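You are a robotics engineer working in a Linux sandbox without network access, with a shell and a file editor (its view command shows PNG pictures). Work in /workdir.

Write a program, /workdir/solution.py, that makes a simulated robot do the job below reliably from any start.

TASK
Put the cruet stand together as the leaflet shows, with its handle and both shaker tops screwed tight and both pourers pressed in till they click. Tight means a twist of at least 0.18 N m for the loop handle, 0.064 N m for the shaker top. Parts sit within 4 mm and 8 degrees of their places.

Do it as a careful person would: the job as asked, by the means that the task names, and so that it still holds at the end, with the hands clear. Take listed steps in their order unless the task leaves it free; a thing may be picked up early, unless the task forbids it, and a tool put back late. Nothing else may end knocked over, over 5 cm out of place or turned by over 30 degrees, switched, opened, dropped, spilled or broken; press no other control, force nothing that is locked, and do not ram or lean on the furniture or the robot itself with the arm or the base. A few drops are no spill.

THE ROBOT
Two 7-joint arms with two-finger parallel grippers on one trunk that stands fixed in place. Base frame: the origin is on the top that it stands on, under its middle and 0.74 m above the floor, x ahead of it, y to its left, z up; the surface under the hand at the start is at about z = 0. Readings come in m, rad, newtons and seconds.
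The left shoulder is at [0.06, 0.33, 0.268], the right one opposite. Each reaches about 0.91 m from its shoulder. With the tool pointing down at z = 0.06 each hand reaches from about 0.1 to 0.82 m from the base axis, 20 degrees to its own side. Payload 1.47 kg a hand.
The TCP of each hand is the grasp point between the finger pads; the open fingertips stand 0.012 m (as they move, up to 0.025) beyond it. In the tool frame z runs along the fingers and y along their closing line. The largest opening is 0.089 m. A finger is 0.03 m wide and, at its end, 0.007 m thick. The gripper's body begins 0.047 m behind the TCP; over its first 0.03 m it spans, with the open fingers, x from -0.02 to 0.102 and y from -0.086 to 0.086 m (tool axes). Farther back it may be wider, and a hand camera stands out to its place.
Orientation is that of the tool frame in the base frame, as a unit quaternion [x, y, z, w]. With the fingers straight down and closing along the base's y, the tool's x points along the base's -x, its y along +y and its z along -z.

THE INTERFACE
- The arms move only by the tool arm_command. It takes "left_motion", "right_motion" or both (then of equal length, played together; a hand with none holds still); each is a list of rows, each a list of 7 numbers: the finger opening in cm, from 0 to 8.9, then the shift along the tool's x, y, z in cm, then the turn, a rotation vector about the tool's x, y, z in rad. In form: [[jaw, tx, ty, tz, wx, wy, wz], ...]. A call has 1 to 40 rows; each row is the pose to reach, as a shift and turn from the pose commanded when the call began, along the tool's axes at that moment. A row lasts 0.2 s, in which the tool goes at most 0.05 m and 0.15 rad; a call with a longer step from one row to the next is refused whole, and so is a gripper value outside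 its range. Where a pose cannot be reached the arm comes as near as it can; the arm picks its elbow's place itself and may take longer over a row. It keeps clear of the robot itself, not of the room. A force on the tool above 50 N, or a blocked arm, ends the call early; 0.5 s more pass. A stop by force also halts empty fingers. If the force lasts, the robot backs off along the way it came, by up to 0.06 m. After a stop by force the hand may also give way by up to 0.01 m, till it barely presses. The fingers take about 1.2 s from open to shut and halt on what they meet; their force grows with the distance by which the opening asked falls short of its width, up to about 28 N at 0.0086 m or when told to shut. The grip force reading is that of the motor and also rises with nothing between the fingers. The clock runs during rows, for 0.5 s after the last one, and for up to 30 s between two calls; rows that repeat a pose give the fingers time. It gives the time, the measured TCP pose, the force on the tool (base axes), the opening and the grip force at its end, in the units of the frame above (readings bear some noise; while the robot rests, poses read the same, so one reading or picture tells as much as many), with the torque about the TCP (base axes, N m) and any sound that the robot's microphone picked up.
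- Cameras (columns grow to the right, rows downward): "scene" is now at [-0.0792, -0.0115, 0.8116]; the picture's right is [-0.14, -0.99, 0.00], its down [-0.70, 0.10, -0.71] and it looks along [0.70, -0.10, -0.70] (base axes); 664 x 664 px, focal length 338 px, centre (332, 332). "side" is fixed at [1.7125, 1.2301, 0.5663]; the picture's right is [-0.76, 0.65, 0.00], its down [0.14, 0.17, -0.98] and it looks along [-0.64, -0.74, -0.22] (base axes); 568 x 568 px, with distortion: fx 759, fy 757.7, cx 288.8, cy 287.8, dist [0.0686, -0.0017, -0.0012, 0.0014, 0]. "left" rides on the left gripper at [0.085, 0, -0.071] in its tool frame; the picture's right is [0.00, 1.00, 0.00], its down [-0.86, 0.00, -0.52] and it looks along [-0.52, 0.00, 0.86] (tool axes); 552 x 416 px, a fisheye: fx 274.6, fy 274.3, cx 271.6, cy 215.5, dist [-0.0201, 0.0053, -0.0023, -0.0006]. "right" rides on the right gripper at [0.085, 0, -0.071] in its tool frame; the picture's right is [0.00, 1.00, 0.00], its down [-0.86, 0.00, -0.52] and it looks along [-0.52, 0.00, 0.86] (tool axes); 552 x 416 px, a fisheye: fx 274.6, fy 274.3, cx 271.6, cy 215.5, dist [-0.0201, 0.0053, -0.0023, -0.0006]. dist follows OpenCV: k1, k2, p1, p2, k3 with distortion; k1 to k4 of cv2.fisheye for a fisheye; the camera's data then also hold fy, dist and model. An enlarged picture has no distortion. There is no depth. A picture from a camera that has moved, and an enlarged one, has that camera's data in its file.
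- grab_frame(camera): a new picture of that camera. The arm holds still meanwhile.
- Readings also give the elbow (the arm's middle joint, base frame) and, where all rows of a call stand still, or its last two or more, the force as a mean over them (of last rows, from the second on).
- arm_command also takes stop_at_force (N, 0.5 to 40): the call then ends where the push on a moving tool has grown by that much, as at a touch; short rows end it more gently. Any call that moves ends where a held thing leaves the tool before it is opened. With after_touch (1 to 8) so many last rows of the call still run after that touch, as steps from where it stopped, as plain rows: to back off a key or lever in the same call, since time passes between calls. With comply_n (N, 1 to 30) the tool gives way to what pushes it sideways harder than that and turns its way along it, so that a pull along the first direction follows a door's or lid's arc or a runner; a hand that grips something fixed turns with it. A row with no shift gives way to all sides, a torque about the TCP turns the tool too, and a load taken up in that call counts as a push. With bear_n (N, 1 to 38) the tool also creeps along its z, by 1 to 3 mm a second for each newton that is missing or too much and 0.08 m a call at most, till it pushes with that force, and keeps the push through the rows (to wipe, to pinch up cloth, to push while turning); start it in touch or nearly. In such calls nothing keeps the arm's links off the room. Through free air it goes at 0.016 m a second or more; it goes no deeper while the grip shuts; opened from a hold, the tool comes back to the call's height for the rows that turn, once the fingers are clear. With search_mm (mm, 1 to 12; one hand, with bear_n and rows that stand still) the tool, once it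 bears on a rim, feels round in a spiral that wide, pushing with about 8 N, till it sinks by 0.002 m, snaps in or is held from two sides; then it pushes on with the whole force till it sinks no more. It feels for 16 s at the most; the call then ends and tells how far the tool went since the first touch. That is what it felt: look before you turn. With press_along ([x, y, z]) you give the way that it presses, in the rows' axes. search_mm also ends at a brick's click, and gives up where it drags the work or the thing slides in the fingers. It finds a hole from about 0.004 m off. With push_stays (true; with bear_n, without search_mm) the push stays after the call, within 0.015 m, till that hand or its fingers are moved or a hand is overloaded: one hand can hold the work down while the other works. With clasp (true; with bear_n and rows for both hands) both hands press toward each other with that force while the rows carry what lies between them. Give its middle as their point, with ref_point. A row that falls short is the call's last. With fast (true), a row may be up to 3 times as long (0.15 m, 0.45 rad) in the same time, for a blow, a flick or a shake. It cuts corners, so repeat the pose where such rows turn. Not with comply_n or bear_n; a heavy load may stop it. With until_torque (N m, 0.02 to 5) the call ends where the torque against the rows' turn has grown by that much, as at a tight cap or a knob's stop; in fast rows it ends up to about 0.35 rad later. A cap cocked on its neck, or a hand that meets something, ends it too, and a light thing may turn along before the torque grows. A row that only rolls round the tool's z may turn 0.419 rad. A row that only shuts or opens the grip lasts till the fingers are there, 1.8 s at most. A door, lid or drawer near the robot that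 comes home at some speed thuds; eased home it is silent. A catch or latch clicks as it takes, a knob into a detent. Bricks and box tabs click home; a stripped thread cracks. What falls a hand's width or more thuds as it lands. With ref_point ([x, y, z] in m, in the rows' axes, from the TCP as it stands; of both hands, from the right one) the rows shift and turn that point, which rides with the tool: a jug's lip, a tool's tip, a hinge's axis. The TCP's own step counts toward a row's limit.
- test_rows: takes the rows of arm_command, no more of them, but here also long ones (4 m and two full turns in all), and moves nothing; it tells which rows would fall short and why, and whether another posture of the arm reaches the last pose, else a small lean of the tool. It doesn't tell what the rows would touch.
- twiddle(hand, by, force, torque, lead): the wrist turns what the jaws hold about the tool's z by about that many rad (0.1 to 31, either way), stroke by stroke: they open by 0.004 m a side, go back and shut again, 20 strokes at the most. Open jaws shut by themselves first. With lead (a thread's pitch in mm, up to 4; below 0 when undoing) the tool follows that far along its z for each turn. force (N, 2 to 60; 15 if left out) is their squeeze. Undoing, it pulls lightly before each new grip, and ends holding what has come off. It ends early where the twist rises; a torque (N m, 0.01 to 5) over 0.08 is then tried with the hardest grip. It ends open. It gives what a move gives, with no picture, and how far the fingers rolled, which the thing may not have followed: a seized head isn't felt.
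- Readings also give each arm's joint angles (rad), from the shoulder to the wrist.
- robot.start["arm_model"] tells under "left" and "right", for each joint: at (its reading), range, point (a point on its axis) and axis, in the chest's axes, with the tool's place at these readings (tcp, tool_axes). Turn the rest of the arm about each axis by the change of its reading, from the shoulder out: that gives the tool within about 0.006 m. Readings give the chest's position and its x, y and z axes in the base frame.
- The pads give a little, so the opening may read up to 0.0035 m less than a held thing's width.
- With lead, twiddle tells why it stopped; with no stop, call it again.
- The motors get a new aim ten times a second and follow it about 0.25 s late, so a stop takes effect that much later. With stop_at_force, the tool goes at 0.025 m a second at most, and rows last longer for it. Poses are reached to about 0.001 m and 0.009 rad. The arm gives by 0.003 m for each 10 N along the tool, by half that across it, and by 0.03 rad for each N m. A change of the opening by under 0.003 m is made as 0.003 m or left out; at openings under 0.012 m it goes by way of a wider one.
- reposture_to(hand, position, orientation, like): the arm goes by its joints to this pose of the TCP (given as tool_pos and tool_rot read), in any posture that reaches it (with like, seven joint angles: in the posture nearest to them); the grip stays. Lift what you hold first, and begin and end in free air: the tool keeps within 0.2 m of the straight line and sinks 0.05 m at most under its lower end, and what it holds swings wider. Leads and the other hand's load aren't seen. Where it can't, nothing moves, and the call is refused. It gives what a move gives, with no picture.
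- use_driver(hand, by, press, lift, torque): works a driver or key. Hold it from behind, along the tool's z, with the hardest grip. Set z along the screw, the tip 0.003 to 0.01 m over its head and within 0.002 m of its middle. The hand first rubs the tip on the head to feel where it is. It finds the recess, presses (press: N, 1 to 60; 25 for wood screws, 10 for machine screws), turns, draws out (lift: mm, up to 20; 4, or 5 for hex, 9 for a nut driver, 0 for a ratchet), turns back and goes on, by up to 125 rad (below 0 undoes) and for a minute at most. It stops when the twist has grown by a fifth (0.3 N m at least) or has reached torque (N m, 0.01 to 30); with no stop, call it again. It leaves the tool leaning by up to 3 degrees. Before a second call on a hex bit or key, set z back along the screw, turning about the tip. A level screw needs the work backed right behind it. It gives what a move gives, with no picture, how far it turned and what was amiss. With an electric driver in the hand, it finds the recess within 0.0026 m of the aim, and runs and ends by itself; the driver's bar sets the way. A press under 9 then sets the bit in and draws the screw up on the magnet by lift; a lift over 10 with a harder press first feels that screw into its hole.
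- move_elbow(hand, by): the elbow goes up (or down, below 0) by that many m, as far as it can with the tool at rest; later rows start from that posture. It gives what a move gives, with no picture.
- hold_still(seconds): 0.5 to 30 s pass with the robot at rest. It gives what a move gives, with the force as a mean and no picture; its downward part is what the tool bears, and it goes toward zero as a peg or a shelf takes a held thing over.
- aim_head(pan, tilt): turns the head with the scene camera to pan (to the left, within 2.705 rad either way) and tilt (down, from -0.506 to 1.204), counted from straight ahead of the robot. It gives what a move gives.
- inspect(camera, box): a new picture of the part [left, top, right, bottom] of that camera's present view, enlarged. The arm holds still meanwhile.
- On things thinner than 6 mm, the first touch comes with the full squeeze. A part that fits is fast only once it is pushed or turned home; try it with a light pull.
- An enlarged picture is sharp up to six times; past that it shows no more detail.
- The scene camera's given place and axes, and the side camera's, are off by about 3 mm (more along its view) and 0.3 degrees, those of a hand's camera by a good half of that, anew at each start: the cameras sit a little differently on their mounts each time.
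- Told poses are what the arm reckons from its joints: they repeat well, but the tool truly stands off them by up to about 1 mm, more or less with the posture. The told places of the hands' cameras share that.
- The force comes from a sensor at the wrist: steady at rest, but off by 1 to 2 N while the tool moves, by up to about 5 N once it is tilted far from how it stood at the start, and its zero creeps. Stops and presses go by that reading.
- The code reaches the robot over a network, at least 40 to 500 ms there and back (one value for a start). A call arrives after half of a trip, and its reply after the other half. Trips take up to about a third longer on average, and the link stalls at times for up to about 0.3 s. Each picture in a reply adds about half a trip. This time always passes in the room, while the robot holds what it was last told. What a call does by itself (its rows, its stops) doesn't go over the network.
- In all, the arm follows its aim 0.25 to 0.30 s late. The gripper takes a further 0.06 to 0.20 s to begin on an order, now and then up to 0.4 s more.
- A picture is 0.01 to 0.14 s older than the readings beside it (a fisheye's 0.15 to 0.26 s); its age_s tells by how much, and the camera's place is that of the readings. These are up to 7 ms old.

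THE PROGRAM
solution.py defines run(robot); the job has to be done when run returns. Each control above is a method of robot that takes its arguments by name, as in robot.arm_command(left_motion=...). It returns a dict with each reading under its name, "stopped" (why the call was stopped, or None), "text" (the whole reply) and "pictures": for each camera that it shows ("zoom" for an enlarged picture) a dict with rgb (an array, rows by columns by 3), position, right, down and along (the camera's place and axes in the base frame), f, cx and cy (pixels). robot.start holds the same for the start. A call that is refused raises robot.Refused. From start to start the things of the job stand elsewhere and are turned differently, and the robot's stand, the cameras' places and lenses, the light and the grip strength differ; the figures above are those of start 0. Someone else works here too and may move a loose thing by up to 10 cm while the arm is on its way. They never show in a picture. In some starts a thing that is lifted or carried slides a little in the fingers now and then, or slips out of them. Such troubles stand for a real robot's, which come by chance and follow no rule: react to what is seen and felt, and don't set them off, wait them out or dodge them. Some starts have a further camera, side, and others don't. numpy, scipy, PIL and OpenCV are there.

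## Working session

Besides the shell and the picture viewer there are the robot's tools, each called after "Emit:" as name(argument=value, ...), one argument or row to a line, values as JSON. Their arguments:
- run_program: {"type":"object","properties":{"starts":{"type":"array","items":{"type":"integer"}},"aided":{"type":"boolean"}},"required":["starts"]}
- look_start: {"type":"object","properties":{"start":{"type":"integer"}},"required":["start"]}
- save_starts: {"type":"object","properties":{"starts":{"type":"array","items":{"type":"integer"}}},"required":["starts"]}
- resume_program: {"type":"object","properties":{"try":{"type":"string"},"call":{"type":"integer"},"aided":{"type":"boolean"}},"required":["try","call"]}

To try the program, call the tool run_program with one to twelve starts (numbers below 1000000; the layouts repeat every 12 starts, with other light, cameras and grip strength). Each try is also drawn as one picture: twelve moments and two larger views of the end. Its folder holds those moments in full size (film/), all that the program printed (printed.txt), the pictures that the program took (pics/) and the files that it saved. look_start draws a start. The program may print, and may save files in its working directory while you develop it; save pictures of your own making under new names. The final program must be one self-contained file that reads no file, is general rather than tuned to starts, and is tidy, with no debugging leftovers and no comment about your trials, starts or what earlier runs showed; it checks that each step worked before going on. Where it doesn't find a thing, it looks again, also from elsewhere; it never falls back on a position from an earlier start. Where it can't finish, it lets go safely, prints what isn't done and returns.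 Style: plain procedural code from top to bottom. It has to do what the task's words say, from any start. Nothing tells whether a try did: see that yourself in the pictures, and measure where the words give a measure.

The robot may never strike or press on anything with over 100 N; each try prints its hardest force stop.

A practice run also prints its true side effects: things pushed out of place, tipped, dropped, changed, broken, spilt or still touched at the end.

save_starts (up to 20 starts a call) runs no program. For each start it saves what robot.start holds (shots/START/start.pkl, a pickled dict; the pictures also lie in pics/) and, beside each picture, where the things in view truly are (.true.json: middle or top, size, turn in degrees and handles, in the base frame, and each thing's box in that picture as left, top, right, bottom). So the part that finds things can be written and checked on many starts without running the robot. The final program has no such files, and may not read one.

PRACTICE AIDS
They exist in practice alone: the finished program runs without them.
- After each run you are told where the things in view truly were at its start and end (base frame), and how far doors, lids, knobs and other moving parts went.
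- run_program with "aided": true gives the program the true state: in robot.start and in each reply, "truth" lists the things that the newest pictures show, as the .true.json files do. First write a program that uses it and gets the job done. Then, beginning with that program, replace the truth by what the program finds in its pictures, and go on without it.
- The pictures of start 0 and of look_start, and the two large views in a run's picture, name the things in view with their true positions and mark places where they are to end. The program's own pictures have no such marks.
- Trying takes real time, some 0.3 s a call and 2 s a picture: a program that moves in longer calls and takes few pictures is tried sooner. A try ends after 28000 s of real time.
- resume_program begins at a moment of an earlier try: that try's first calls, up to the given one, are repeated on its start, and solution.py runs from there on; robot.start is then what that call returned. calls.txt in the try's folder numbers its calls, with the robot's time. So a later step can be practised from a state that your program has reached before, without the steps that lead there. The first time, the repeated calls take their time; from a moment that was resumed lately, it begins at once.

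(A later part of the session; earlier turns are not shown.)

```bash
cd /workdir; cat dev/p/6_task.py
```

```text
# ---------------------------------------------------------------- taking and setting down

# Grips on a thing that stands: its width, the fingers' opening, the height of the TCP over its foot,
# and the pitches of the hand in the order of preference.
GRIP = {
    'dish': (9.5, 40, 75, [0]), 'carrier': (18, 40, 68, [0]), 'handle': (8, 40, 76, [0]),
    'holder': (28, 40, 63.7, [30, -30, 20, -20]), 'shaker': (32, 44, 63.7, [30, -30, 20, -20]),
    'top': (32, 44, 29.7, [30, -30]), 'cruet': (21, 34, 123, [0]), 'pourer': (24, 34, 32, [-45]),
}
# Grips on a thing that lies, from which a quarter turn stands it up: width, opening, the TCP's place along it, pitch.
TIP = {'pourer': (24, 34, 32, 45), 'top': (32, 44, 26, 60), 'shaker': (32, 44, 45, 60), 'holder': (28, 40, 45, 60),
       'cruet': (42, 54, 66, 60), 'handle': (16, 60, 38, 60)}
# Grips on a thing that lies, from straight above: width, opening, places along it, and the pads' depth under its axis.
LIFTS = {
    'pourer': [(24, 32, (18, 11, 25, 5, 31), 3), (23.5, 32, (18, 11, 25), -3), (6, 14, (43, 48), 3), (14, 20, (-4, -8), 2.5)],
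    'top': [(32, 42, (7, 0, 14), 5)], 'shaker': [(32, 42, (28, 18, 38), 5)], 'holder': [(28, 38, (28, 18, 38), 5)],
    'cruet': [(42, 52, (40, 28, 52), 5)], 'handle': [(16, 26, (32, 22), 4)],
}
SLIDE = 16  # how far a carried thing may have slid down in the fingers
AROUND = np.arange(0, 360, 10.0)
DABS = 0.55 * np.sqrt(np.arange(32))[:, None] * heading(137.5 * np.arange(32))  # a spiral of places round a hole


def nearer_hand(name):
    return min(HANDS, key=lambda hand: np.linalg.norm(things[name][:2] - shoulder(hand)[:2]))


def sizes(name):
    """The width at which the thing is held as it rests now, and the opening for that."""
    return (TIP if things[name][4] > 45 else GRIP)[shape(name)][:2]


def grips(hand, name, pose, pitch):
    """The hand's poses that hold the thing, were it at this pose. If it does not stand, they can tip it up."""
    kind = shape(name)
    if pose[4] < 45:
        yaws = {'carrier': pose[3] + AROUND[::9], 'handle': pose[3] + AROUND[9::18]}.get(kind, AROUND)
        height, aside = pose[2] + GRIP[kind][2], -17.2 * (kind == 'pourer')
    else:
        aside, pitch = TIP[kind][2:]
        height = floor(middle(name, pose)) + heading(pitch) @ [24.5, 15, 0] + 1.3
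        yaws, aside = ([pose[3]], aside) if pose[4] < 135 else (AROUND, 13.7)
    return within_wrist(hand, [[*(pose[:2] + aside * heading(yaw)[:2]), height, yaw, pitch] for yaw in yaws])


def best(hand, poses, opening, points):
    """The pose with the most room, and that room. Among roomy poses the wrist's middle is preferred."""
    gaps = merit(hand, poses, opening, points)
    i = np.argmax(np.minimum(gaps, 12) - np.abs(poses[:, 3] - middle_yaw(hand, poses)) / 100 - np.arange(len(poses)) / 1000)
    return poses[i], gaps[i]


def grasp(hand, name, options, fit=None):
    """Looks at the thing twice from close by, and shuts the fingers on it at the best of options(pose)."""
    size, opening = fit or sizes(name)
    use(hand)
    grip, gap = best(hand, options(things[name]), opening, obstacles(name))
    if gap < 0.5:
        doubt(name)
        raise RuntimeError(f'there is no room to take the {name}')
    # A part in its seat is found by what it sits on, unless the camera looks straight down on it.
    shown = SEATS[name][0] if seated(name) and grip[4] < 15 else name
    # A standing loop shows its yaw only when it is seen face on.
    aside = np.copysign(90, middle_yaw(hand, grip) - grip[3]) * (shown == 'handle' and things[name][4] < 45)
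    state['jaw'][hand] = state['opening'] = opening
    travel(hand, grip + [0, 0, 60, aside, 0])
    for turned, height in ((aside, 55), (0, 35)):
        look(hand, shown)
        poses = options(things[name])
        grip = poses[np.argmin(np.linalg.norm(poses - grip, axis=1))]
        glide(hand, [grip + [0, 0, 55, turned, 0], grip + [0, 0, height, turned, 0]])
    state['rest'] = reading(hand, 'ft_force'), reading(hand, 'ft_torque')
    move(hand, grip, step=6, stop_at_force=6)
    if actual(hand)[2] > grip[2] + 2 or not -4 < set_jaws(hand, 0) - size < 2.5:
        state['failed'].append(grip)
        doubt(name)
        raise RuntimeError(f'the fingers did not get hold of the {name}')


def hold(hand, name):
    """Notes how the hand holds the thing, which the fingers have set in their middle."""
    pose, grip = things[name], state['pose'][hand]
    tcp, tool = measured(hand)
    state['held'][hand] = dict(name=name, origin=grip, foot=(pose[:3] - tcp) @ tool * [1, 0, 1],
                               axes=tool.T @ turn(grip[3] if is_round(name, pose[4]) else pose[3], pose[4]))
    state['loose'] = None


def carried(hand, pose):
    """The pose of what the hand holds, were the hand at this pose."""
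    held, tool = state['held'][hand], tool_axes(pose)
    axes = tool @ held['axes']
    yaw = np.degrees(np.arctan2(-axes[0, 1], axes[1, 1]))
    tilt = np.degrees(np.arctan2(axes[:, 2] @ heading(yaw), axes[2, 2]))
    return np.array([*(pose[:3] + tool @ held['foot']), yaw + 180 * (tilt < -45), abs(tilt)])


def check_hold(hand):
    """Looks at what the hand holds, for how far it has slid down and how far aside the camera takes it to be."""
    held = state['held'][hand]
    name, pose = held['name'], carried(hand, actual(hand))
    tcp, tool = measured(hand)
    pose[:3] = tcp + tool @ held['foot']
    view = photo(hand, middle(name, pose), 110 if name == 'carrier' else 55)
    model = in_sight(view, edges(name), pose, fingers(hand))
    moves = [[*tool[:, 1], 0, 0]]
    if name != 'handle':  # its loop is seen edge on, which does not show its height
        moves.append([0, 0, 1, 0, 0])
        poses = pose + grid([0], [0], np.arange(-SLIDE, 2), [0], [0])
        pose = poses[np.argmax(match([view], model, poses, 0.8))]
    pose, rate = climb(lambda poses, step: match([view], model, poses, step), pose, moves, 0.8)
    if rate > 0.25:
        held['foot'] = (pose[:3] - tcp) @ tool


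def carrying_to(hand, place, yaw, pitch):
    """The hand's pose, at this yaw and pitch, that brings the foot of what it holds to the place."""
    foot = tool_axes([0, 0, 0, yaw, pitch]) @ state['held'][hand]['foot']
    return np.array([*(np.asarray(place)[:3] - foot), yaw, pitch])


def lower(hand, goal, clear, force=5):
    """Goes down to the goal, feeling its way for the last clear mm. Returns how far over the goal it is stopped."""
    glide(hand, raised(goal, clear))
    move(hand, raised(goal, -3), step=force / 2, stop_at_force=force)
    return actual(hand)[2] - goal[2]


def release(hand):
    state['held'][hand] = None
    set_jaws(hand, state['opening'])
    glide(hand, raised(actual(hand), 60), step=15)


def let_go(hand):
    """After a mishap: puts back what the hand still holds, opens it and lifts it clear."""
    held = state['held'][hand]
    if held and width(hand) > 1:
        if not held.get('returned'):
            held['returned'] = True
            travel(hand, raised(held['origin'], 25))
        move(hand, [*state['pose'][hand][:2], held['origin'][2] - 3, *state['pose'][hand][3:]], step=3, stop_at_force=5)
    state['held'][hand] = None
    if state['jaw'][hand] == 0:
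        set_jaws(hand, state['opening'])
    if state['pose'][hand][2] < 220:
        move(hand, raised(actual(hand), 60), step=5, stop_at_force=8)


# ---------------------------------------------------------------- things that lie

def put_down(hand, pitch):
    """Sets what the hand holds down in the open, with the hand at this pitch, and so that it can be taken again."""
    name = state['held'][hand]['name']
    points = obstacles(name)
    homes = np.array([things[n] for n in things if shape(n) in ('tray', 'dish')])
    spots = grid(homes[:, 0].mean() + np.arange(-90, 91, 15), np.arange(homes[:, 1].min() - 120, homes[:, 1].max() + 121, 15))
    far = np.linalg.norm(spots - [500, 0.75 * shoulder(hand)[1]], axis=1)
    spot = spots[np.argmax(np.minimum(cKDTree(points[:, :2]).query(spots)[0], 70) - far / 30)]
    body = np.vstack([load(hand), hand_skin(hand_boxes(width(hand))[:1], 8)])
    plans = []
    for goal in within_wrist(hand, [[*spot, 0, yaw, pitch] for yaw in AROUND[::2]]):
        goal[:2] += spot - middle(name, carried(hand, goal))[:2]
        goal[2] = floor(spot) - (body @ tool_axes(goal)[2]).min()
        pose = carried(hand, goal)
        height, pose[4] = min(RESTS[shape(name)], key=lambda rest: abs(rest[1] - pose[4]))
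        pose[2] = floor(spot) + height
        gap = merit(hand, goal, state['opening'], points)[0]
        if pose[4] > 45:
            gap = min(gap, merit(hand, grips(hand, name, pose, 0), TIP[shape(name)][1], points)[0])
        plans.append((min(gap, 15) - abs(goal[3] - state['pose'][hand][3]) / 100, goal, pose))
    _, goal, pose = max(plans, key=lambda plan: plan[0])
    travel(hand, raised(goal, 30))
    lower(hand, goal, SLIDE)
    things[name] = pose
    release(hand)
    look(hand, name)


def lay_out(hand, name):
    """Moves a thing that lies in a tight place into the open."""
    def options(pose, places, depth):
        return within_wrist(hand, [[*(placed(np.array([0, 0, along]), pose) + [0, 0, 24.3 - depth]), pose[3] + flip, 0]
                                   for along in places for flip in (0, 180)])
    lifts = LIFTS[shape(name)]
    # A grip over the axis stays above the rims, wherever they are, and so needs less room.
    gaps = [best(hand, options(things[name], places, depth), opening, obstacles(name))[1] - min(depth, 0)
            for _, opening, places, depth in lifts]
    size, opening, *where = lifts[np.argmax(np.minimum(gaps, 4))]
    grasp(hand, name, lambda pose: options(pose, *where), (size, opening))
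    hold(hand, name)
    put_down(hand, 0)


def make_ready(hand, name):
    """Stands a fallen part up. A pourer is only laid so that it can be tipped up on its way."""
    for _ in range(2):
        pose, points = things[name], obstacles(name)
        if 45 < pose[4] < 135:
            if leans(name, pose) or best(hand, grips(hand, name, pose, 0), sizes(name)[1], points)[1] < 3:
                lay_out(hand, name)
        if pose[4] < 45 or shape(name) == 'pourer':
            return
        grasp(hand, name, lambda pose: grips(hand, name, pose, 0))
        hold(hand, name)
        put_down(hand, state['pose'][hand][4] - 90)


# ---------------------------------------------------------------- the stand as a whole

def turn_stand(hand, by):
    """Lifts the stand just off the table by its handle, and turns it."""
    def options(pose):
        poses = grips(hand, 'handle', pose, 0)
        return poses[[np.argmin(np.abs(poses[:, 3] + by / 2 - middle_yaw(hand, pose)))]]
    grasp(hand, 'handle', options)
    start = state['pose'][hand]
    move(hand, raised(start, 9), step=3)
    stopped = move(hand, start + [0, 0, 9, by, 0], swing=6, until_torque=0.15)
    end = np.array([*start[:3], state['pose'][hand][3], 0])
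    move(hand, raised(end, -3), step=2, stop_at_force=16)
    note('dish', things['dish'] + end - start)
    release(hand)
    look(hand, 'dish')
    if stopped:
        raise RuntimeError('the stand did not turn freely')


def present(hand, rate, enough):
    """Turns the stand, if need be, till rate() finds enough room for the work at hand."""
    rates, kept = [], dict(things)
    for by in sorted(range(-160, 181, 20), key=abs):
        note('dish', things['dish'] + [0, 0, 0, by, 0])
        rates.append((min(rate(), enough), -abs(by), by))
        things.update(kept)
        if rates[-1][0] >= enough or 'handle' not in fitted:
            break
    by = max(rates)[2]
    parts = int(np.ceil(abs(by) / 120))
    for _ in range(parts):
        turn_stand(hand, by / parts)


def plan_setting(hand, name):
    """The hand's pose that sets the part in its seat, at a pitch at which it can be taken too, and the room."""
    _, opening, _, pitches = GRIP[shape(name)]
    points = obstacles(name, SEATS[name][0])
    plans = []
    for pitch in pitches:
        goal, gap = best(hand, grips(hand, name, seat_pose(name), pitch), opening, points[points[:, 2] > 40])
        if gap > 0:
            gap = min(gap, best(hand, grips(hand, name, things[name], pitch), sizes(name)[1], obstacles(name))[1] + 3)
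        plans.append((min(gap, 6), -len(plans), goal))
        if gap >= 6:
            break
    gap, _, goal = max(plans)
    return goal, gap


def feel_for_seat(hand, goal, sunk, force):
    """Dabs round a rim with what the hand holds, till it sinks to less than sunk mm over the goal."""
    for aside in DABS:
        pose = actual(hand)
        if pose[2] - goal[2] < sunk:
            break
        dab = goal + [*aside, 0, 0]
        glide(hand, [raised(pose, 3), [*dab[:2], pose[2] + 3, *dab[3:]]], step=2)
        move(hand, raised(dab, -3), step=force / 2, stop_at_force=force)


def deliver(hand, name, yaw, pitch):
    """Carries the part over its seat, looks at the part and the seat once more, and lowers it into that seat."""
    base, _, entry = SEATS[name]
    hold(hand, name)
    lookout = carrying_to(hand, raised(seat_pose(name), entry + 24), yaw, pitch)
    if base != 'dish':
        lookout[:3] += 35 * heading(yaw) if pitch > 0 else [0, 0, 55]
        lookout = best(hand, lookout + grid([0], [0], [0, 25, 50, 75], [0], [0]), width(hand), obstacles(name))[0]
    travel(hand, lookout)
    check_hold(hand)
    look(hand, base)
    goal = carrying_to(hand, seat_pose(name), yaw, pitch)
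    if base != 'dish' and pitch > 0:
        travel(hand, raised(goal, entry + SLIDE))
    sunk, force = min(entry * 0.55, SLIDE), 5 if base == 'dish' else 3
    lower(hand, goal, entry + SLIDE, force)
    feel_for_seat(hand, goal, sunk, force)
    # A threaded part that sinks no deeper anywhere has slid in the fingers, and its thread has caught.
    if actual(hand)[2] - goal[2] > (SLIDE if shape(name) in ('handle', 'top') else sunk):
        raise RuntimeError(f'the {name} does not go into its seat')
    if actual(hand)[2] - goal[2] > 1.5:
        move(hand, [*actual(hand)[:2], *raised(goal, -3)[2:]], step=2, stop_at_force=5)
    things[name] = pose = np.array([*seat_pose(name)[:3], carried(hand, goal)[3], 0])
    state.update(loose=name, turned=0.0, sunk=0.0)
    release(hand)
    look(hand, name)
    if not seated(name):
        doubt(name)
        raise RuntimeError(f'the {name} is not in its seat')
    if name == 'handle':  # the stud centres it better than a picture shows
        things[name] = pose


def insert(name):
    """Sets a part loosely in its seat, unless it is there already."""
    if not seated(name):
        hand = nearer_hand(name)
        make_ready(hand, name)
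        present(hand, lambda: plan_setting(hand, name)[1], 5)
        goal, gap = plan_setting(hand, name)
        if gap < 0.5:
            raise RuntimeError(f'there is no room to set the {name}')
        grasp(hand, name, lambda pose: grips(hand, name, pose, goal[4]))
        deliver(hand, name, *goal[3:])


def hand_at_stand():
    """The hand that has worked last."""
    return min(HANDS, key=lambda hand: np.linalg.norm(state['pose'][hand][:2] - things['dish'][:2]))


# ---------------------------------------------------------------- the steps

def square_up(hand):
    """Takes the dish's square post anew till the opening shows that the pads lie on its faces."""
    way = 1
    for _ in range(6):
        before = width(hand)
        off = np.degrees(np.arcsin(np.clip((before / 8.1) ** 2 - 1, 0, 1))) / 2
        if off < 3:
            return
        set_jaws(hand, 24)
        glide(hand, state['pose'][hand] + [0, 0, 0, way * off, 0])
        if set_jaws(hand, 0) > before + 0.2:
            way = -way
    raise RuntimeError('the fingers do not lie square on the post')


def place_dish():
    """Sets the dish where both hands can work on it, with its post at a known yaw."""
    hand = nearer_hand('dish')
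    points = obstacles('dish')
    spots = grid(np.arange(470, 561, 10), np.arange(-200, 201, 10), [0])
    free = cKDTree(points[points[:, 2] < 30, :2]).query(spots[:, :2])[0]
    spot = spots[np.argmin(np.linalg.norm(spots - [500, 10, 0], axis=1) + 10 * np.maximum(0, 112 - free))]
    grasp(hand, 'dish', lambda pose: grips(hand, 'dish', pose, 0)[::9])
    square_up(hand)
    hold(hand, 'dish')
    goal = carrying_to(hand, spot, state['pose'][hand][3] + wrap(10 - state['pose'][hand][3], 90), 0)
    travel(hand, raised(goal, 24))
    if lower(hand, goal, SLIDE) > SLIDE - 2:
        raise RuntimeError('the dish does not come down on the table')
    things['dish'] = np.array([*spot, 190, 0])
    release(hand)
    look(hand, 'dish')
    state['site'] = things['dish'][:2].copy()


def fit_carrier():
    if not seated('carrier'):
        # The post's yaw holds only as long as nothing has moved or touched the dish.
        if np.linalg.norm(things['dish'][:2] - state.pop('site', np.inf)) > 8:
            place_dish()
            del state['site']
        hand = nearer_hand('carrier')

        def options(pose):
            poses = grips(hand, 'carrier', pose, 0)
            return poses[np.abs(poses[:, 3] + wrap(things['dish'][3] - pose[3]) - middle_yaw(hand, things['dish'])) < 140]
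        grasp(hand, 'carrier', options)
        deliver(hand, 'carrier', state['pose'][hand][3] + wrap(things['dish'][3] - things['carrier'][3]), 0)
    things['dish'][3] = things['carrier'][3]
    fitted.append('carrier')


def tighten_handle(hand, force):
    """Turns the handle on in small steps and returns the twist. A loop that is nearly in line is brought into line."""
    push(hand, [0, 0, force], state['rest'][0])
    most = 0
    for _ in range(12):
        send(hand, state['pose'][hand] - [0, 0, 0, 3, 0])
        twist = (reading(hand, 'ft_torque') - state['rest'][1])[2]
        most = max(most, twist)
        if most > 0.28 and not (twist == most < 0.5 and 4 < wrap(state['pose'][hand][3] - things['dish'][3], 180) < 20):
            break
    return most


def fit_handle():
    insert('handle')
    hand = hand_at_stand()
    grasp(hand, 'handle', lambda pose: grips(hand, 'handle', pose, 0))
    goal, last = state['pose'][hand].copy(), middle_yaw(hand, things['dish']) - 90
    force = twist = 0
    for _ in range(16):
        move(hand, [*goal[:2], goal[2] - 2, *state['pose'][hand][3:]])
        goal[2:4] = goal[2] - (state['pose'][hand][3] - last) / 360, last
        stopped = move(hand, raised(goal, -2), until_torque=0.1)
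        if stopped:
            force = min(force + 5, 20)
            twist = tighten_handle(hand, force)
        things['handle'][2:4] = max(74, goal[2] - GRIP['handle'][2]), actual(hand)[3] + 90
        if twist > 0.25:
            break
        if not stopped:
            move(hand, goal)
            set_jaws(hand, 68)
            glide(hand, goal + [0, 0, 0, 180, 0], swing=23)
            set_jaws(hand, 0)
    else:
        raise RuntimeError('the handle does not come tight')
    yaw = things['handle'][3]
    set_jaws(hand, 14)
    release(hand)
    look(hand, 'dish')
    things['handle'][2:4] = 74, yaw
    fitted.append('handle')


def fill_ring(name):
    insert(name)
    fitted.append(name)


def stroke_range(hand, name):
    """The widest run of poses, counter-clockwise, through which the hand can turn a top on its shaker."""
    runs = [[]]
    for pitch in GRIP['top'][3]:
        poses = grips(hand, name, raised(seat_pose(name), -4), pitch)
        poses = poses[np.argsort(poses[:, 3])]
        runs.append([])
        for pose, gap in zip(poses, merit(hand, poses, 40, obstacles(name, SEATS[name][0]), lift=14)):
            runs[-1].append(pose) if gap > 2.5 else runs.append([])
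    return np.array(max(runs, key=len))


def fit_top(name):
    """Screws a top down. The push keeps the shaker from turning along till the twist is about twice what is asked."""
    insert(name)
    hand = hand_at_stand()
    present(hand, lambda: len(stroke_range(hand, name)), 9)
    run = stroke_range(hand, name)
    if len(run) < 4:
        raise RuntimeError(f'there is no room to turn the {name}')
    grasp(hand, name, lambda pose: np.array([[*pose[:2], pose[2] + GRIP['top'][2], *grip[3:]] for grip in run]))
    entry, first, last = state['pose'][hand], run[-1, 3], run[0, 3]
    tight, limit = False, state['turned'] + 1400
    while not tight and state['turned'] < limit:
        start, press = state['pose'][hand], 8 if state['turned'] < 1000 else 12
        move(hand, raised(start, -press))
        height = actual(hand)[2]
        stopped = move(hand, [*start[:2], start[2] - press, last, start[4]], until_torque=0.09)
        stroke = start[3] - actual(hand)[3]
        state['turned'] += max(stroke, 10)
        state['sunk'] += height - actual(hand)[2]
        tight = stopped and state['sunk'] > 3 and state['turned'] > (600 if stroke < 50 else 900)
        if not stopped:
            move(hand, raised(state['pose'][hand], press))
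        things[name][2] = seat_pose(name)[2] - min(6, state['turned'] / 130)
        set_jaws(hand, 40)
        glide(hand, [*entry[:2], things[name][2] + GRIP['top'][2] + 2, first, entry[4]])
        set_jaws(hand, 0)
    goal = state['pose'][hand]
    push(hand, [0, 0, 13], state['rest'][0])
    move(hand, [*state['pose'][hand][:3], min(entry[3], first - 30), entry[4]], swing=4)
    move(hand, raised(actual(hand), -1))
    set_jaws(hand, 40)
    glide(hand, [*goal[:3], *entry[3:]])
    release(hand)
    look(hand, name)
    if not tight:
        raise RuntimeError(f'the {name} does not come tight')
    fitted.append(name)


def fit_pourer(name):
    """Sets a pourer in its cruet's neck, and presses on its collar, with the spout between the fingers, till it clicks."""
    state['snapped'] = False
    insert(name)
    hand, cruet = hand_at_stand(), SEATS[name][0]

    def plan():
        poses = within_wrist(hand, [[*raised(things[name], 50)[:3], yaw, 0] for yaw in AROUND])
        return best(hand, poses, 12, obstacles(name, cruet))
    present(hand, lambda: plan()[1], 5)
    goal, gap = plan()
    if gap < 0.5:
        raise RuntimeError(f'there is no room to press the {name}')
    use(hand)
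    state['jaw'][hand] = 12
    travel(hand, raised(goal, 55))
    look(hand, name)
    goal[:2] = things[name][:2]
    rest = reading(hand, 'ft_force')
    if abs(lower(hand, raised(goal, -4), 45) - 4) > 4:
        doubt(name)
        raise RuntimeError(f'the fingers did not come down on the collar of the {name}')
    for force in (10, 17, 24, 31, 38):
        if not state['snapped']:
            push(hand, [0, 0, force], rest)
    move(hand, raised(actual(hand), 10))
    glide(hand, raised(goal, 55))
    look(hand, name)
    if not state['snapped']:
        raise RuntimeError(f'the {name} did not click')
    fitted.append(name)
```

```bash
cd /workdir; cat dev/p/4_see.py
```

```text
# ---------------------------------------------------------------- outlines and how well a picture shows them

def rim(radius, z, front, back=None, x=0.0, y=0.0):
    """A round edge. It shows where the face `front` is turned to the eye, and the face `back` away from it.

    A face is given by its normal: 0 outward, 90 up, 180 inward. An edge is a set of rows, each with a point,
    the edge's direction, an offset across the line of sight, and two normals that must face the eye.
    """
    out = circle(radius, 0, step=2 + radius / 10) / radius
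    normals = [out * np.cos(a) + [0, 0, np.sin(a)] for a in np.radians([front, front if back is None else back + 180])]
    return np.hstack([out * radius + [x, y, z], np.cross([0, 0, 1], out), 0 * out[:, :1], *normals])


def ridge(a, b, normal=(0, 0, 1), offset=0.0, step=3):
    """A straight edge from a to b."""
    points, along = line(a, b, step), np.subtract(b, a) / np.linalg.norm(np.subtract(b, a))
    return np.array([[*p, *along, offset, *normal, *normal] for p in (points[1:] + points[:-1]) / 2])


def ridges(corners, step=3):
    return np.vstack([ridge(a, b, step=step) for a, b in zip(corners, corners[1:])])


def flanks(radius, a, b):
    """The two outlines of a round bar from a to b; a and b may be plain heights on the axis."""
    a, b = [p if np.ndim(p) else (0, 0, p) for p in (a, b)]
    return np.vstack([ridge(a, b, (0, 0, 0), side * radius) for side in (1, -1)])


LOOP = heading(np.arange(-150, 151, 10))[:, ::-1] * 20.5 + [0, 0, 71.5]
EDGES = {
    'dish': [rim(82.6, 12, 90), rim(79.6, 12, 90), rim(77.7, 6, 180)],
    'carrier': [ridges(frame((8.9, 8.9), 66.4), 2), ridges(frame((4.5, 4.5), 66.4), 2)] + [
        rim(r - inward, z, face, None, x, y) for x, y, r in RINGS.values()
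        for inward, z, face in ((0, 33, 90), (2.4, 33, 90), (0, 24.8, 0), (2.3, 24.8, 180))],
    'handle': [flanks(4, a, b) for a, b in zip(LOOP, LOOP[1:])] + [flanks(7.9, 18, 46)],
    'cruet': [flanks(21, 2, 66), rim(20.5, 0, 0), rim(21, 22.3, 0), rim(21.2, 60.5, 0), rim(20.8, 68.7, 180, 90),
              rim(14.9, 76.3, 90), rim(10.5, 96, 90), rim(10.5, 110, 90), flanks(10.4, 97, 109), flanks(7, 97, 109)],
    'shaker': [flanks(16.1, 2, 48), rim(15.2, 0, 0), rim(16.1, 12.6, 0), rim(16.1, 49.8, 0), rim(16.1, 49.6, 90, 0),
               rim(14.1, 47.4, 90), rim(12, 50.2, 90), rim(12.1, 60.2, 90), flanks(12, 51, 60)],
    'holder': [flanks(13.9, 0, 52), rim(13.8, 0, 0), rim(14, 52, 0), rim(14, 52, 90, 0), rim(13.8, 0, -90, 0)],
    'top': [flanks(16, 0, 13), rim(16, 0, 0), rim(16, 13.5, 0), rim(16, 13.5, 70, 0), rim(16, 0, -90, 0), rim(13, 0, -90)],
    'pourer': [flanks(6.7, 0, 11), flanks(11.9, 12, 23), flanks(3.2, 28, 37), flanks(2.7, 37, 45), flanks(2.1, 45, 54),
               rim(6.3, 0, 0), rim(6.3, 0, -90, 0), rim(11.8, 12, 0), rim(11.8, 12, -90, 0), rim(11.8, 23.4, 0),
               rim(11.8, 23.4, 75, 0)],
    'socket': [rim(11.5, 12, 90), rim(7.5, 12, 90), rim(11.5, 0, 0)],
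    'tray': [ridges(frame(TRAY_HALF, 18), 12)],
    'leaflet': [ridges([(97, -210, 0), (97, 210, 0), (-53, 210, 265), (-53, -210, 265), (97, -210, 0)], 12),
                ridges([(60, -210, 0), (-96, -210, 0), (-96, 210, 0), (60, 210, 0)], 12)],
}
# Where the coloured things show their colour, and that colour as logarithms of red/green, green/blue and brightness.
PAINT = {
    'cruet': [rim(21, 30, 0), rim(21, 42, 0), rim(9, 74, 90)], 'shaker': [rim(16, 20, 0), rim(16, 27, 0)],
    'holder': [rim(14, 6, 0), rim(14, 16, 0), rim(14, 26, 0)], 'top': [rim(8, 17, 90), rim(8, 0, -90), rim(16, 7, 0)],
    'pourer': [rim(12, 18, 0), rim(7, 6, 0), rim(9, 25, 90)], 'socket': [rim(9.5, 12, 90)],
    'tray': [ridges(frame(TRAY_HALF - 20, 4), 40)], 'cloth': [ridge((-1, 0, 20), (1, 0, 20))],
}
COLOUR = {'oil': (0.17, 1, 4.55), 'vinegar': (0.72, 0, 4.2), 'salt': (0.02, 0.1, 4.9), 'pepper': (0.12, 0.25, 3.6),
          'holder': (-0.4, -0.05, 3.9), 'top': (0.03, 0.09, 4.7), 'pourer': (0.03, 0.08, 3.9),
          'tray': (-0.24, 0.22, 4.5), 'socket': (-0.3, 0.21, 4.3)}


def edges(name):
    """A thing's edges. Once the carrier sits on the dish, the dish is known by both."""
    model = np.vstack(EDGES[shape(name)])
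    if name == 'dish' and fitted:
        model = np.vstack([model, edges('carrier') + DISH_FLOOR * np.eye(13)[2]])
    return model


def project(view, points):
    """Columns and rows of the points in the picture."""
    seen = (points - view['eye']) @ view['axes']
    depth = np.maximum(seen[..., 2], 1)
    return view['f'] * seen[..., 0] / depth + view['cx'], view['f'] * seen[..., 1] / depth + view['cy']


def prepare(picture):
    """A picture with its camera in mm, and its edges as thin lines that carry their doubled direction."""
    tone = cv2.GaussianBlur(np.sqrt(picture['rgb'].astype(np.float32) + 8), (0, 0), 1.0)
    gx, gy = cv2.Sobel(tone, -1, 1, 0), cv2.Sobel(tone, -1, 0, 1)
    strength = gx ** 2 + gy ** 2
    channel = strength.argmax(2)[..., None]
    dx, dy = [(1000 * np.take_along_axis(g, channel, 2)[..., 0]).astype(np.int16) for g in (gx, gy)]
    thin = cv2.Canny(dx, dy, 0, 0, L2gradient=True) > 0
    strength = strength.sum(2)
    weight = thin / (strength + 25 * np.percentile(strength, 30) + 0.5)
    lines = np.dstack([(gx ** 2 - gy ** 2).sum(2), 2 * (gx * gy).sum(2)]) * weight[..., None]
    return dict(rgb=cv2.GaussianBlur(picture['rgb'], (0, 0), 1.0), lines=lines.astype(np.float32), blur=0,
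                eye=1000 * np.array(picture['position']), axes=camera_axes(picture),
                f=picture['f'], cx=picture['cx'], cy=picture['cy'])


def photo(hand, place, size):
    """An enlarged picture from the hand's camera of what lies within size of the place.

    The camera is reckoned from the tool, so that its error is the same when a part is taken and when it is set.
    """
    lens = state['lens'][hand]
    tcp, tool = measured(hand)
    ray = ((place - tcp) @ tool - lens['eye']) @ lens['axes']
    aside = np.linalg.norm(ray[:2]) + 1e-6
    half = min(lens['size'].min() // 2, int(lens['f'] * np.arctan(size / np.linalg.norm(ray))))
    centre = np.clip(lens['centre'] + lens['f'] * np.arctan2(aside, ray[2]) * ray[:2] / aside, half, lens['size'] - half)
    box = [int(edge) for edge in (*(centre - half), *(centre + half))]
    view = prepare(call('inspect', camera=hand, box=box)['pictures']['zoom'])
    view.update(eye=tcp + tool @ lens['eye'], axes=tool @ lens['axes'])
    return view


def sample(image, columns, rows):
    return cv2.remap(image, columns.astype(np.float32), rows.astype(np.float32), cv2.INTER_LINEAR)


def outline(view, model, poses):
    """For each pose and edge point: its column and row, its doubled direction, and how much it shows."""
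    spin = turn(poses[:, 3], poses[:, 4])
    to_camera = (view['axes'].T @ spin).astype(np.float32)
    point, along, front, back = [
        np.moveaxis((to_camera.reshape(-1, 3) @ model[:, i:i + 3].T.astype(np.float32)).reshape(len(poses), 3, -1), 1, 0)
        for i in (0, 3, 7, 10)]
    ray = point + ((poses[:, :3] - view['eye']) @ view['axes']).T[..., None].astype(np.float32)
    shows = ((ray * front).sum(0) <= 0) & ((ray * back).sum(0) <= 0)
    radius = model[:, 6].astype(np.float32)
    if radius.any():
        near = ray - along * (ray * along).sum(0)
        apart = np.maximum((near ** 2).sum(0), 1)
        shows &= apart > radius ** 2
        ray += (np.cross(along, near, axis=0) * np.sqrt(np.abs(apart - radius ** 2)) - near * radius) * (radius / apart)
    x, y = ray[:2] / np.maximum(ray[2], 1)
    dx, dy = along[0] - x * along[2], along[1] - y * along[2]
    length = np.sqrt(dx ** 2 + dy ** 2) + 1e-6
    columns, rows = view['f'] * x + view['cx'], view['f'] * y + view['cy']
    shows &= (np.minimum(columns, rows) > 0) & (columns < view['rgb'].shape[1] - 1) & (rows < view['rgb'].shape[0] - 1)
    return columns, rows, np.stack([dy ** 2 - dx ** 2, -2 * dx * dy], -1) / length[..., None] ** 2, shows * length


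def match(views, model, poses, slack):
    """For each pose, the share of the outline that the pictures show to within about slack mm."""
    found, total, shown = np.zeros((3, len(poses)))
    middles = poses[:, :3] + turn(poses[:, 3], poses[:, 4]) @ model[:, :3].mean(0)
    reach = np.ptp(model[:, :3], axis=0).max() / 2
    for view in views:
        distance = np.linalg.norm(middles - view['eye'], axis=1)
        half = np.array(view['rgb'].shape[1::-1])[:, None] / 2
        inside = np.flatnonzero((np.abs(project(view, middles) - half) < half + reach * view['f'] / distance).all(0))
        if not len(inside):
            continue
        blur = 1.4 ** max(0, round(np.log(slack * view['f'] / distance[inside].mean()) / np.log(1.4)))
        if blur != view['blur']:
            view.update(blur=blur, blurred=cv2.GaussianBlur(view['lines'], (0, 0), blur) * 2.5 * blur)
        for part in np.array_split(inside, 1 + len(inside) * len(model) // 50000):
            columns, rows, direction, weight = outline(view, model, poses[part])
            fit = np.minimum(np.einsum('nmi,nmi->nm', sample(view['blurred'], columns, rows), direction), 1)
            found[part] += (fit * weight).sum(1) / distance[part] ** 4
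            total[part] += weight.sum(1) / distance[part] ** 4
            shown[part] += weight.sum(1)
    return found / (total + 1e-20) * np.minimum(1, shown / (0.35 * len(model)))


def colours(views, name, poses):
    """The mean colour that the pictures show where the thing would show its own."""
    found, total = np.zeros((len(poses), 3)), np.full((len(poses), 1), 1e-3)
    paint = np.vstack(PAINT[shape(name)])
    spin = turn(poses[:, 3], poses[:, 4]).transpose(0, 2, 1)
    for view in views:
        ray = view['eye'] - poses[:, None, :3] - paint[:, :3] @ spin
        columns, rows, _, shows = outline(view, paint, poses)
        weight = (shows > 0) * ((ray * (paint[:, 7:10] @ spin)).sum(-1) / (ray ** 2).sum(-1) * 400) ** 2
        found += (np.log(sample(view['rgb'], columns, rows) + 8.0) * weight[..., None]).sum(1)
        total += weight.sum(1, keepdims=True)
    return found / total @ np.array([[1, 0, 1 / 3], [-1, 1, 1 / 3], [0, -1, 1 / 3]])


def nearest(view, points):
    """A picture of how far from the eye the body with these points is; infinite where it is not."""
    depths = (points - view['eye']) @ view['axes'][:, 2]
    spots = np.column_stack([*np.clip(project(view, points), -999, 9999), depths])[depths > 20]
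    picture = np.full(view['rgb'].shape[:2], 1e6, np.float32)
    for column, row, depth in spots[np.argsort(-spots[:, 2])]:
        cv2.circle(picture, (int(column), int(row)), int(4 * view['f'] / depth + 0.5), depth, -1)
    return picture


def in_sight(view, model, pose, cover):
    """The edges at this pose that the body with the points `cover` does not hide."""
    columns, rows, _, _ = outline(view, model, pose[None])
    depths = (placed(model[:, :3], pose) - view['eye']) @ view['axes'][:, 2]
    shown = sample(nearest(view, cover), columns, rows)[0] > depths - 5
    return model[shown] if shown.mean() > 0.15 else model


def climb(rate, pose, moves, size, least=0.05):
    """The pose near this one that rates best. It tries mixes of the moves, in ever smaller sizes."""
    mixes = grid(*[[0, -1, 1]] * len(moves)) @ np.array(moves, float)
    for _ in range(60):
        rates = rate(pose + size * mixes, max(size, 0.35))
        pose = pose + size * mixes[np.argmax(rates)]
        if np.argmax(rates) == 0:
            size /= 2
            if size < least:
                break
    return pose, rates.max()
```

```bash
cd /workdir; cat dev/p/5_find.py dev/p/7_run.py
```

```text
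# ---------------------------------------------------------------- finding things

# The ways in which a thing can rest, as (height of its foot, tilt); the usual way comes first.
RESTS = {'cruet': [(0, 0), (21, 90)], 'shaker': [(0, 0), (16, 90)], 'holder': [(0, 0), (14, 90)],
         'top': [(0, 0), (18, 180), (16, 90)], 'pourer': [(12, 90), (0, 0)], 'handle': [(0, 0), (8, 93)]}
MIDDLE = {'cruet': 40, 'shaker': 28, 'holder': 28, 'handle': 48, 'top': 9, 'pourer': 18}
# The things to look for. The plainest come first, and then no longer mislead the search for the others.
SOUGHT = ('tray 1', 'tray 2', 'dish', 'carrier', 'oil', 'vinegar', 'pepper', 'salt', 'socket 1', 'socket 2',
          'handle', 'top 1', 'top 2', 'holder', 'pourer 1', 'pourer 2')


def middle(name, poses):
    poses = np.asarray(poses)
    return poses[..., :3] + MIDDLE.get(shape(name), 10) * turn(poses[..., 3], poses[..., 4])[..., 2]


def is_round(name, tilt):
    """Whether the thing looks the same at any yaw."""
    turns = shape(name) in ('carrier', 'handle', 'tray', 'leaflet') or name == 'dish' and fitted
    return not turns and not 5 < tilt < 175


def doubt(name):
    """Notes that the thing may not be where it was seen."""
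    state['doubts'].append((name, middle(name, things[name])))


def doubts(name, poses):
    """By how much these poses of the thing are marked down for earlier doubts."""
    near = [np.linalg.norm(middle(name, poses) - place, axis=-1) < 15 for doubted, place in state['doubts'] if doubted == name]
    return 0.12 * sum(near)


def rating(views, name, poses, slack):
    """How well the pictures show the thing at each pose, by its outline and its colour."""
    rates = match(views, edges(name), poses, slack)
    if name.split()[0] in COLOUR:
        gap = np.linalg.norm((colours(views, name, poses) - COLOUR[name.split()[0]]) / [0.15, 0.3, 0.5], axis=1)
        rates -= 0.12 * np.clip(gap - 1.2, 0, 3)
    return rates


def leans(name, pose):
    """Whether an end of a lying pourer may rest on something."""
    points = obstacles(name)
    axis = placed(line((0, 0, 0), (0, 0, 54), 3), pose)
    return name.startswith('pourer') and cKDTree(points[points[:, 2] > 10, :2]).query(axis[:, :2])[0].min() < 6


def refine(views, name, model, pose, size, slack):
    """The best pose near this one, resting in the same way, and how well its outline shows."""
    moves = [[1, 0, 0, 0, 0], [0, 1, 0, 0, 0]]
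    if not is_round(name, pose[4]):
        by = 0.4 if shape(name) in ('tray', 'leaflet') else 1.5
        moves.append([*np.cross(middle(name, pose) - pose[:3], [0, 0, np.radians(by)]), by, 0])
    if shape(name) == 'pourer' and pose[4] > 5:
        if leans(name, pose):
            moves.append([0, 0, MIDDLE['pourer'] * np.radians(3), 0, 3])
        else:
            pose = np.array([*pose[:2], floor(middle(name, pose)) + 12, pose[3], 90])
    return climb(lambda poses, step: match(views, model, poses, max(step, slack)), pose, moves, size, slack / 4)


def scan(views, name, poses, step):
    """The best pose near any of these, which lie about step apart, and its rating."""
    model = edges(name)
    for thin, keep in ((len(model) // 24 | 1, max(3000, len(poses) // 30)), (len(model) // 70 | 1, 1500)):
        rates = [match(views, model[::thin], part, step * 0.6) for part in np.array_split(poses, 1 + len(poses) // 80000)]
        poses = poses[np.argsort(-np.concatenate(rates))[:keep]]
    rates = rating(views, name, poses, step * 0.6)
    found = []
    for _ in range(8):
        best = poses[np.argmax(rates)]
        found.append(refine(views, name, model, best, step / 2, step / 4)[0])
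        rates[(np.linalg.norm(poses[:, :3] - best[:3], axis=1) < 2.5 * step) & (np.abs(wrap(poses[:, 3] - best[3])) < 25)] = -1
    rates = rating(views, name, np.array(found), step / 4) - doubts(name, np.array(found))
    return found[np.argmax(rates)], rates.max()


def search(views, name):
    """Searches the whole table for the thing, in each way that it can rest."""
    step = {'tray': 12, 'dish': 6, 'carrier': 5}.get(shape(name), 4)
    places = grid(np.arange(340, 770, step), np.arange(-680, 720, step), [0], [0], [0])
    trays = np.array([pose for other, pose in things.items() if shape(other) == 'tray' and other != name])
    if shape(name) == 'tray' and len(trays):
        places = places[np.linalg.norm(places[:, :2] - trays[0, :2], axis=1) > 200]
    elif len(trays):
        places = places[places[:, 0] < trays[:, 0].max() + 190]
        places[:, 2] = floor(places) * (name != 'dish')
    if len(state['cloth']):
        places = places[cKDTree(state['cloth'][:, :2]).query(places[:, :2])[0] > 5]
    found = []
    for height, tilt in RESTS.get(shape(name), [(0, 0)]):
        yaws = np.arange(0, 180, 4) if shape(name) == 'tray' else np.arange(0, 360, 12)
        poses = grid([0], [0], [height], [0] if is_round(name, tilt) else yaws, [tilt])
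        poses[:, :2] -= middle(name, poses)[:, :2]
        pose, rate = scan(views, name, (places[:, None] + poses).reshape(-1, 5), step)
        found.append((pose, rate - 0.05 * len(found)))
        if rate > 0.5:
            break
    return max(found, key=lambda item: item[1])


def note(name, pose):
    """Notes where a thing is. It takes along what sits on it."""
    old = things.get(name, pose)
    by = pose[3] - old[3]
    for part in things.keys() & PARTS:
        offset = things[part][:3] - old[:3]
        if offset[2] > 3 and np.linalg.norm(offset[:2]) < (75 if name == 'dish' else 8):
            things[part] = np.array([*placed(offset, [*pose[:3], by, 0]), things[part][3] + by, things[part][4]])
    things[name] = pose


def blank(views, points):
    """Wipes out the edges near these points, which a thing that has been found accounts for."""
    for view in views:
        view['lines'][nearest(view, points) < 1e5] = view['blur'] = 0


def find_cloth(views):
    """Points over a heap of red cloth, which is taken to rise steeply from its edge."""
    xs, ys = np.arange(250, 800, 6), np.arange(-800, 1000, 6)
    places = grid(xs, ys, [0], [0], [0])
    colour = cv2.GaussianBlur(colours(views, 'cloth', places).reshape(len(xs), len(ys), 3), (0, 0), 1.5)
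    red = ((colour[..., 0] > 0.36) & (colour[..., 1] < 0.35)).astype(np.uint8)
    red = cv2.morphologyEx(red, cv2.MORPH_OPEN, cv2.getStructuringElement(cv2.MORPH_ELLIPSE, (13, 13)))
    places[:, 2] = np.minimum(7 * cv2.distanceTransform(red, cv2.DIST_L2, 3).ravel(), 140)
    return places[places[:, 2] > 0, :3]


def find_leaflet():
    """The leaflet stands next to the arms; the head's camera looks down on it."""
    call('aim_head', pan=0, tilt=1.2)
    rows, columns = state['robot'].start['pictures']['scene']['rgb'].shape[:2]
    box = [columns // 5, rows // 5, columns * 4 // 5, rows * 4 // 5]
    view = prepare(call('inspect', camera='scene', box=box)['pictures']['zoom'])
    poses = grid(np.arange(100, 320, 8), np.arange(-400, 400, 8), [0], np.arange(-20, 21, 2), [0])
    pose, rate = scan([view], 'leaflet', poses, 8)
    if rate > 0.3:
        things['leaflet'] = pose


def account_for(views, name, pose):
    note(name, pose)
    for part in [name] + fitted * (name == 'dish'):
        if shape(part) != 'tray':
            blank(views, placed(skin(part), things[part]))


def identify(views):
    """Checks in these pictures that each thing is where it was, and searches for the others. Returns the missing parts."""
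    state['cloth'] = find_cloth(views)
    if len(state['cloth']):
        blank(views, state['cloth'] * [1, 1, 0])
    unknown, missing = [], []
    for name in SOUGHT:
        if name not in fitted:
            known = name in things and name != state['loose'] and not doubts(name, things[name])
            pose, rate = refine(views, name, edges(name), things[name], 2, 1) if known else (None, 0)
            account_for(views, name, pose) if rate > 0.4 else unknown.append(name)
    for name in unknown:
        pose, rate = search(views, name)
        if name == state['loose']:  # these pictures do not tell a part in its seat from that seat
            seat = things[name] if seated(name) else seat_pose(name)
            pose, rate = max((pose, rate), (seat, max(0.31, 0.6 - doubts(name, seat))), key=lambda item: item[1])
        account_for(views, name, pose) if rate > 0.3 else missing.append(name)
    return [name for name in missing if name in PARTS]


def survey():
    """Looks down on the table with both hands. What is not found is looked for again from elsewhere."""
    if 'leaflet' not in things:
        find_leaflet()
    for shift in ([0, 0, 0, 0, 0], [50, 40, -30, 0, 0], [-30, -40, 0, 0, 10]):
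        views = []
        for hand in HANDS:
            use(hand)
            for y in (100, 290, 480):
                travel(hand, station(hand, y) + shift)
                for x, aside in grid([455, 620], [-120, 120]):
                    views.append(photo(hand, np.array([x, state['pose'][hand][1] + aside, 0]), 135))
        missing = identify(views)
        if not missing:
            return
    raise RuntimeError(f'the {missing[0]} is nowhere to be seen')


def fingers(hand):
    """Points on the hand's fingers, in the base frame."""
    tcp, tool = measured(hand)
    return hand_skin(hand_boxes(width(hand) + 4)[:2], 6) @ tool.T + tcp


def locate(view, name, pose, cover):
    """The pose of a thing in a close picture, near the given one, and its rating."""
    model = in_sight(view, edges(name), pose, cover)
    shifts = np.arange(-8, 9, 2)
    poses = pose + grid(shifts, shifts, [0], [0] if is_round(name, pose[4]) else np.arange(-12, 13, 3), [0])
    rates = match([view], model, poses, 1.2) - 0.015 * seated(name) * np.linalg.norm(poses[:, :2] - pose[:2], axis=1)
    return refine([view], name, model, poses[np.argmax(rates)], 1, 0.4)


def look(hand, name):
    """Finds a thing exactly, in a close picture of where it should be. Returns the picture."""
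    view = photo(hand, middle(name, things[name]), 110 if name in ('dish', 'carrier') else 68)
    tcp, tool = measured(hand)
    held = state['held'][hand]
    others = obstacles(name, held and held['name'], name == 'dish' and 'carrier')
    cover = np.vstack([others, fingers(hand), load(hand) @ tool.T + tcp])
    pose, rate = locate(view, name, things[name], cover)
    if shape(name) == 'top' and is_round(name, pose[4]) and not seated(name):
        flipped = np.array([*placed(np.array([0, 0, 18]), pose), pose[3], 180 - pose[4]])
        flipped, better = locate(view, name, flipped, cover)
        if better > max(rate + 0.1, 0.4):
            things[name] = flipped
            raise RuntimeError(f'the {name} lies the other way up')
    if rate < 0.3:
        doubt(name)
        raise RuntimeError(f'the {name} is not where it should be')
    note(name, pose)
    return view


def calibrate(hand):
    """Looks at the dish from three sides. The part of its place that turns with the hand is the camera's error."""
    use(hand)
    terms, places = [], []
    for yaw in middle_yaw(hand, things['dish']) + np.array([-110, 0, 110]):
        travel(hand, [*things['dish'][:2], 150, yaw, 0])
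        views = [look(hand, 'dish')]
        places += list(climb(lambda poses, step: match(views, edges('dish'), poses, step), things['dish'], np.eye(5)[:3], 2)[0][:3])
        terms += list(np.hstack([np.eye(3)[:, :2], -measured(hand)[1]]))
    fit = np.linalg.lstsq(terms, places, rcond=None)[0]
    if np.abs(terms @ fit - places).max() > 1.5:
        raise RuntimeError('the dish has moved between the pictures')
    state['lens'][hand]['eye'] += fit[2:]
    things['dish'][:2] = fit[:2]


STEPS = [
    ('setting out the dish', place_dish), *[('checking the cameras', calibrate, hand) for hand in HANDS],
    ('fitting the carrier', fit_carrier), ('screwing on the handle', fit_handle),
    *[(f'setting in the {name}', fill_ring, name) for name in ('holder', 'pepper', 'salt')],
    *[(f'screwing on {name}', fit_top, name) for name in ('top 1', 'top 2')],
    *[(f'setting in the {name}', fill_ring, name) for name in ('oil', 'vinegar')],
    *[(f'pressing in {name}', fit_pourer, name) for name in ('pourer 1', 'pourer 2')],
]


def attempt(step, *args):
    """Runs a step and tells whether it worked. After a mishap the hands let go, and everything is looked for afresh."""
    state['failed'].clear()
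    for mishaps in range(6):
        try:
            if mishaps or not things:
                for hand in HANDS:
                    let_go(hand)
                survey()
            step(*args)
            return True
        except (RuntimeError, state['robot'].Refused) as mishap:
            print(f'Mishap: {mishap}.')
    return False


def run(robot):
    begin(robot)
    left = list(STEPS)
    while left and attempt(*left[0][1:]):
        del left[0]
    for hand in HANDS * 2:
        try:
            let_go(hand)
            park(hand)
        except (RuntimeError, robot.Refused) as mishap:
            print(f'Mishap: {mishap}.')
    print(f'Not done: {"; ".join(step[0] for step in left)}.' if left else 'The cruet stand is together.')
```

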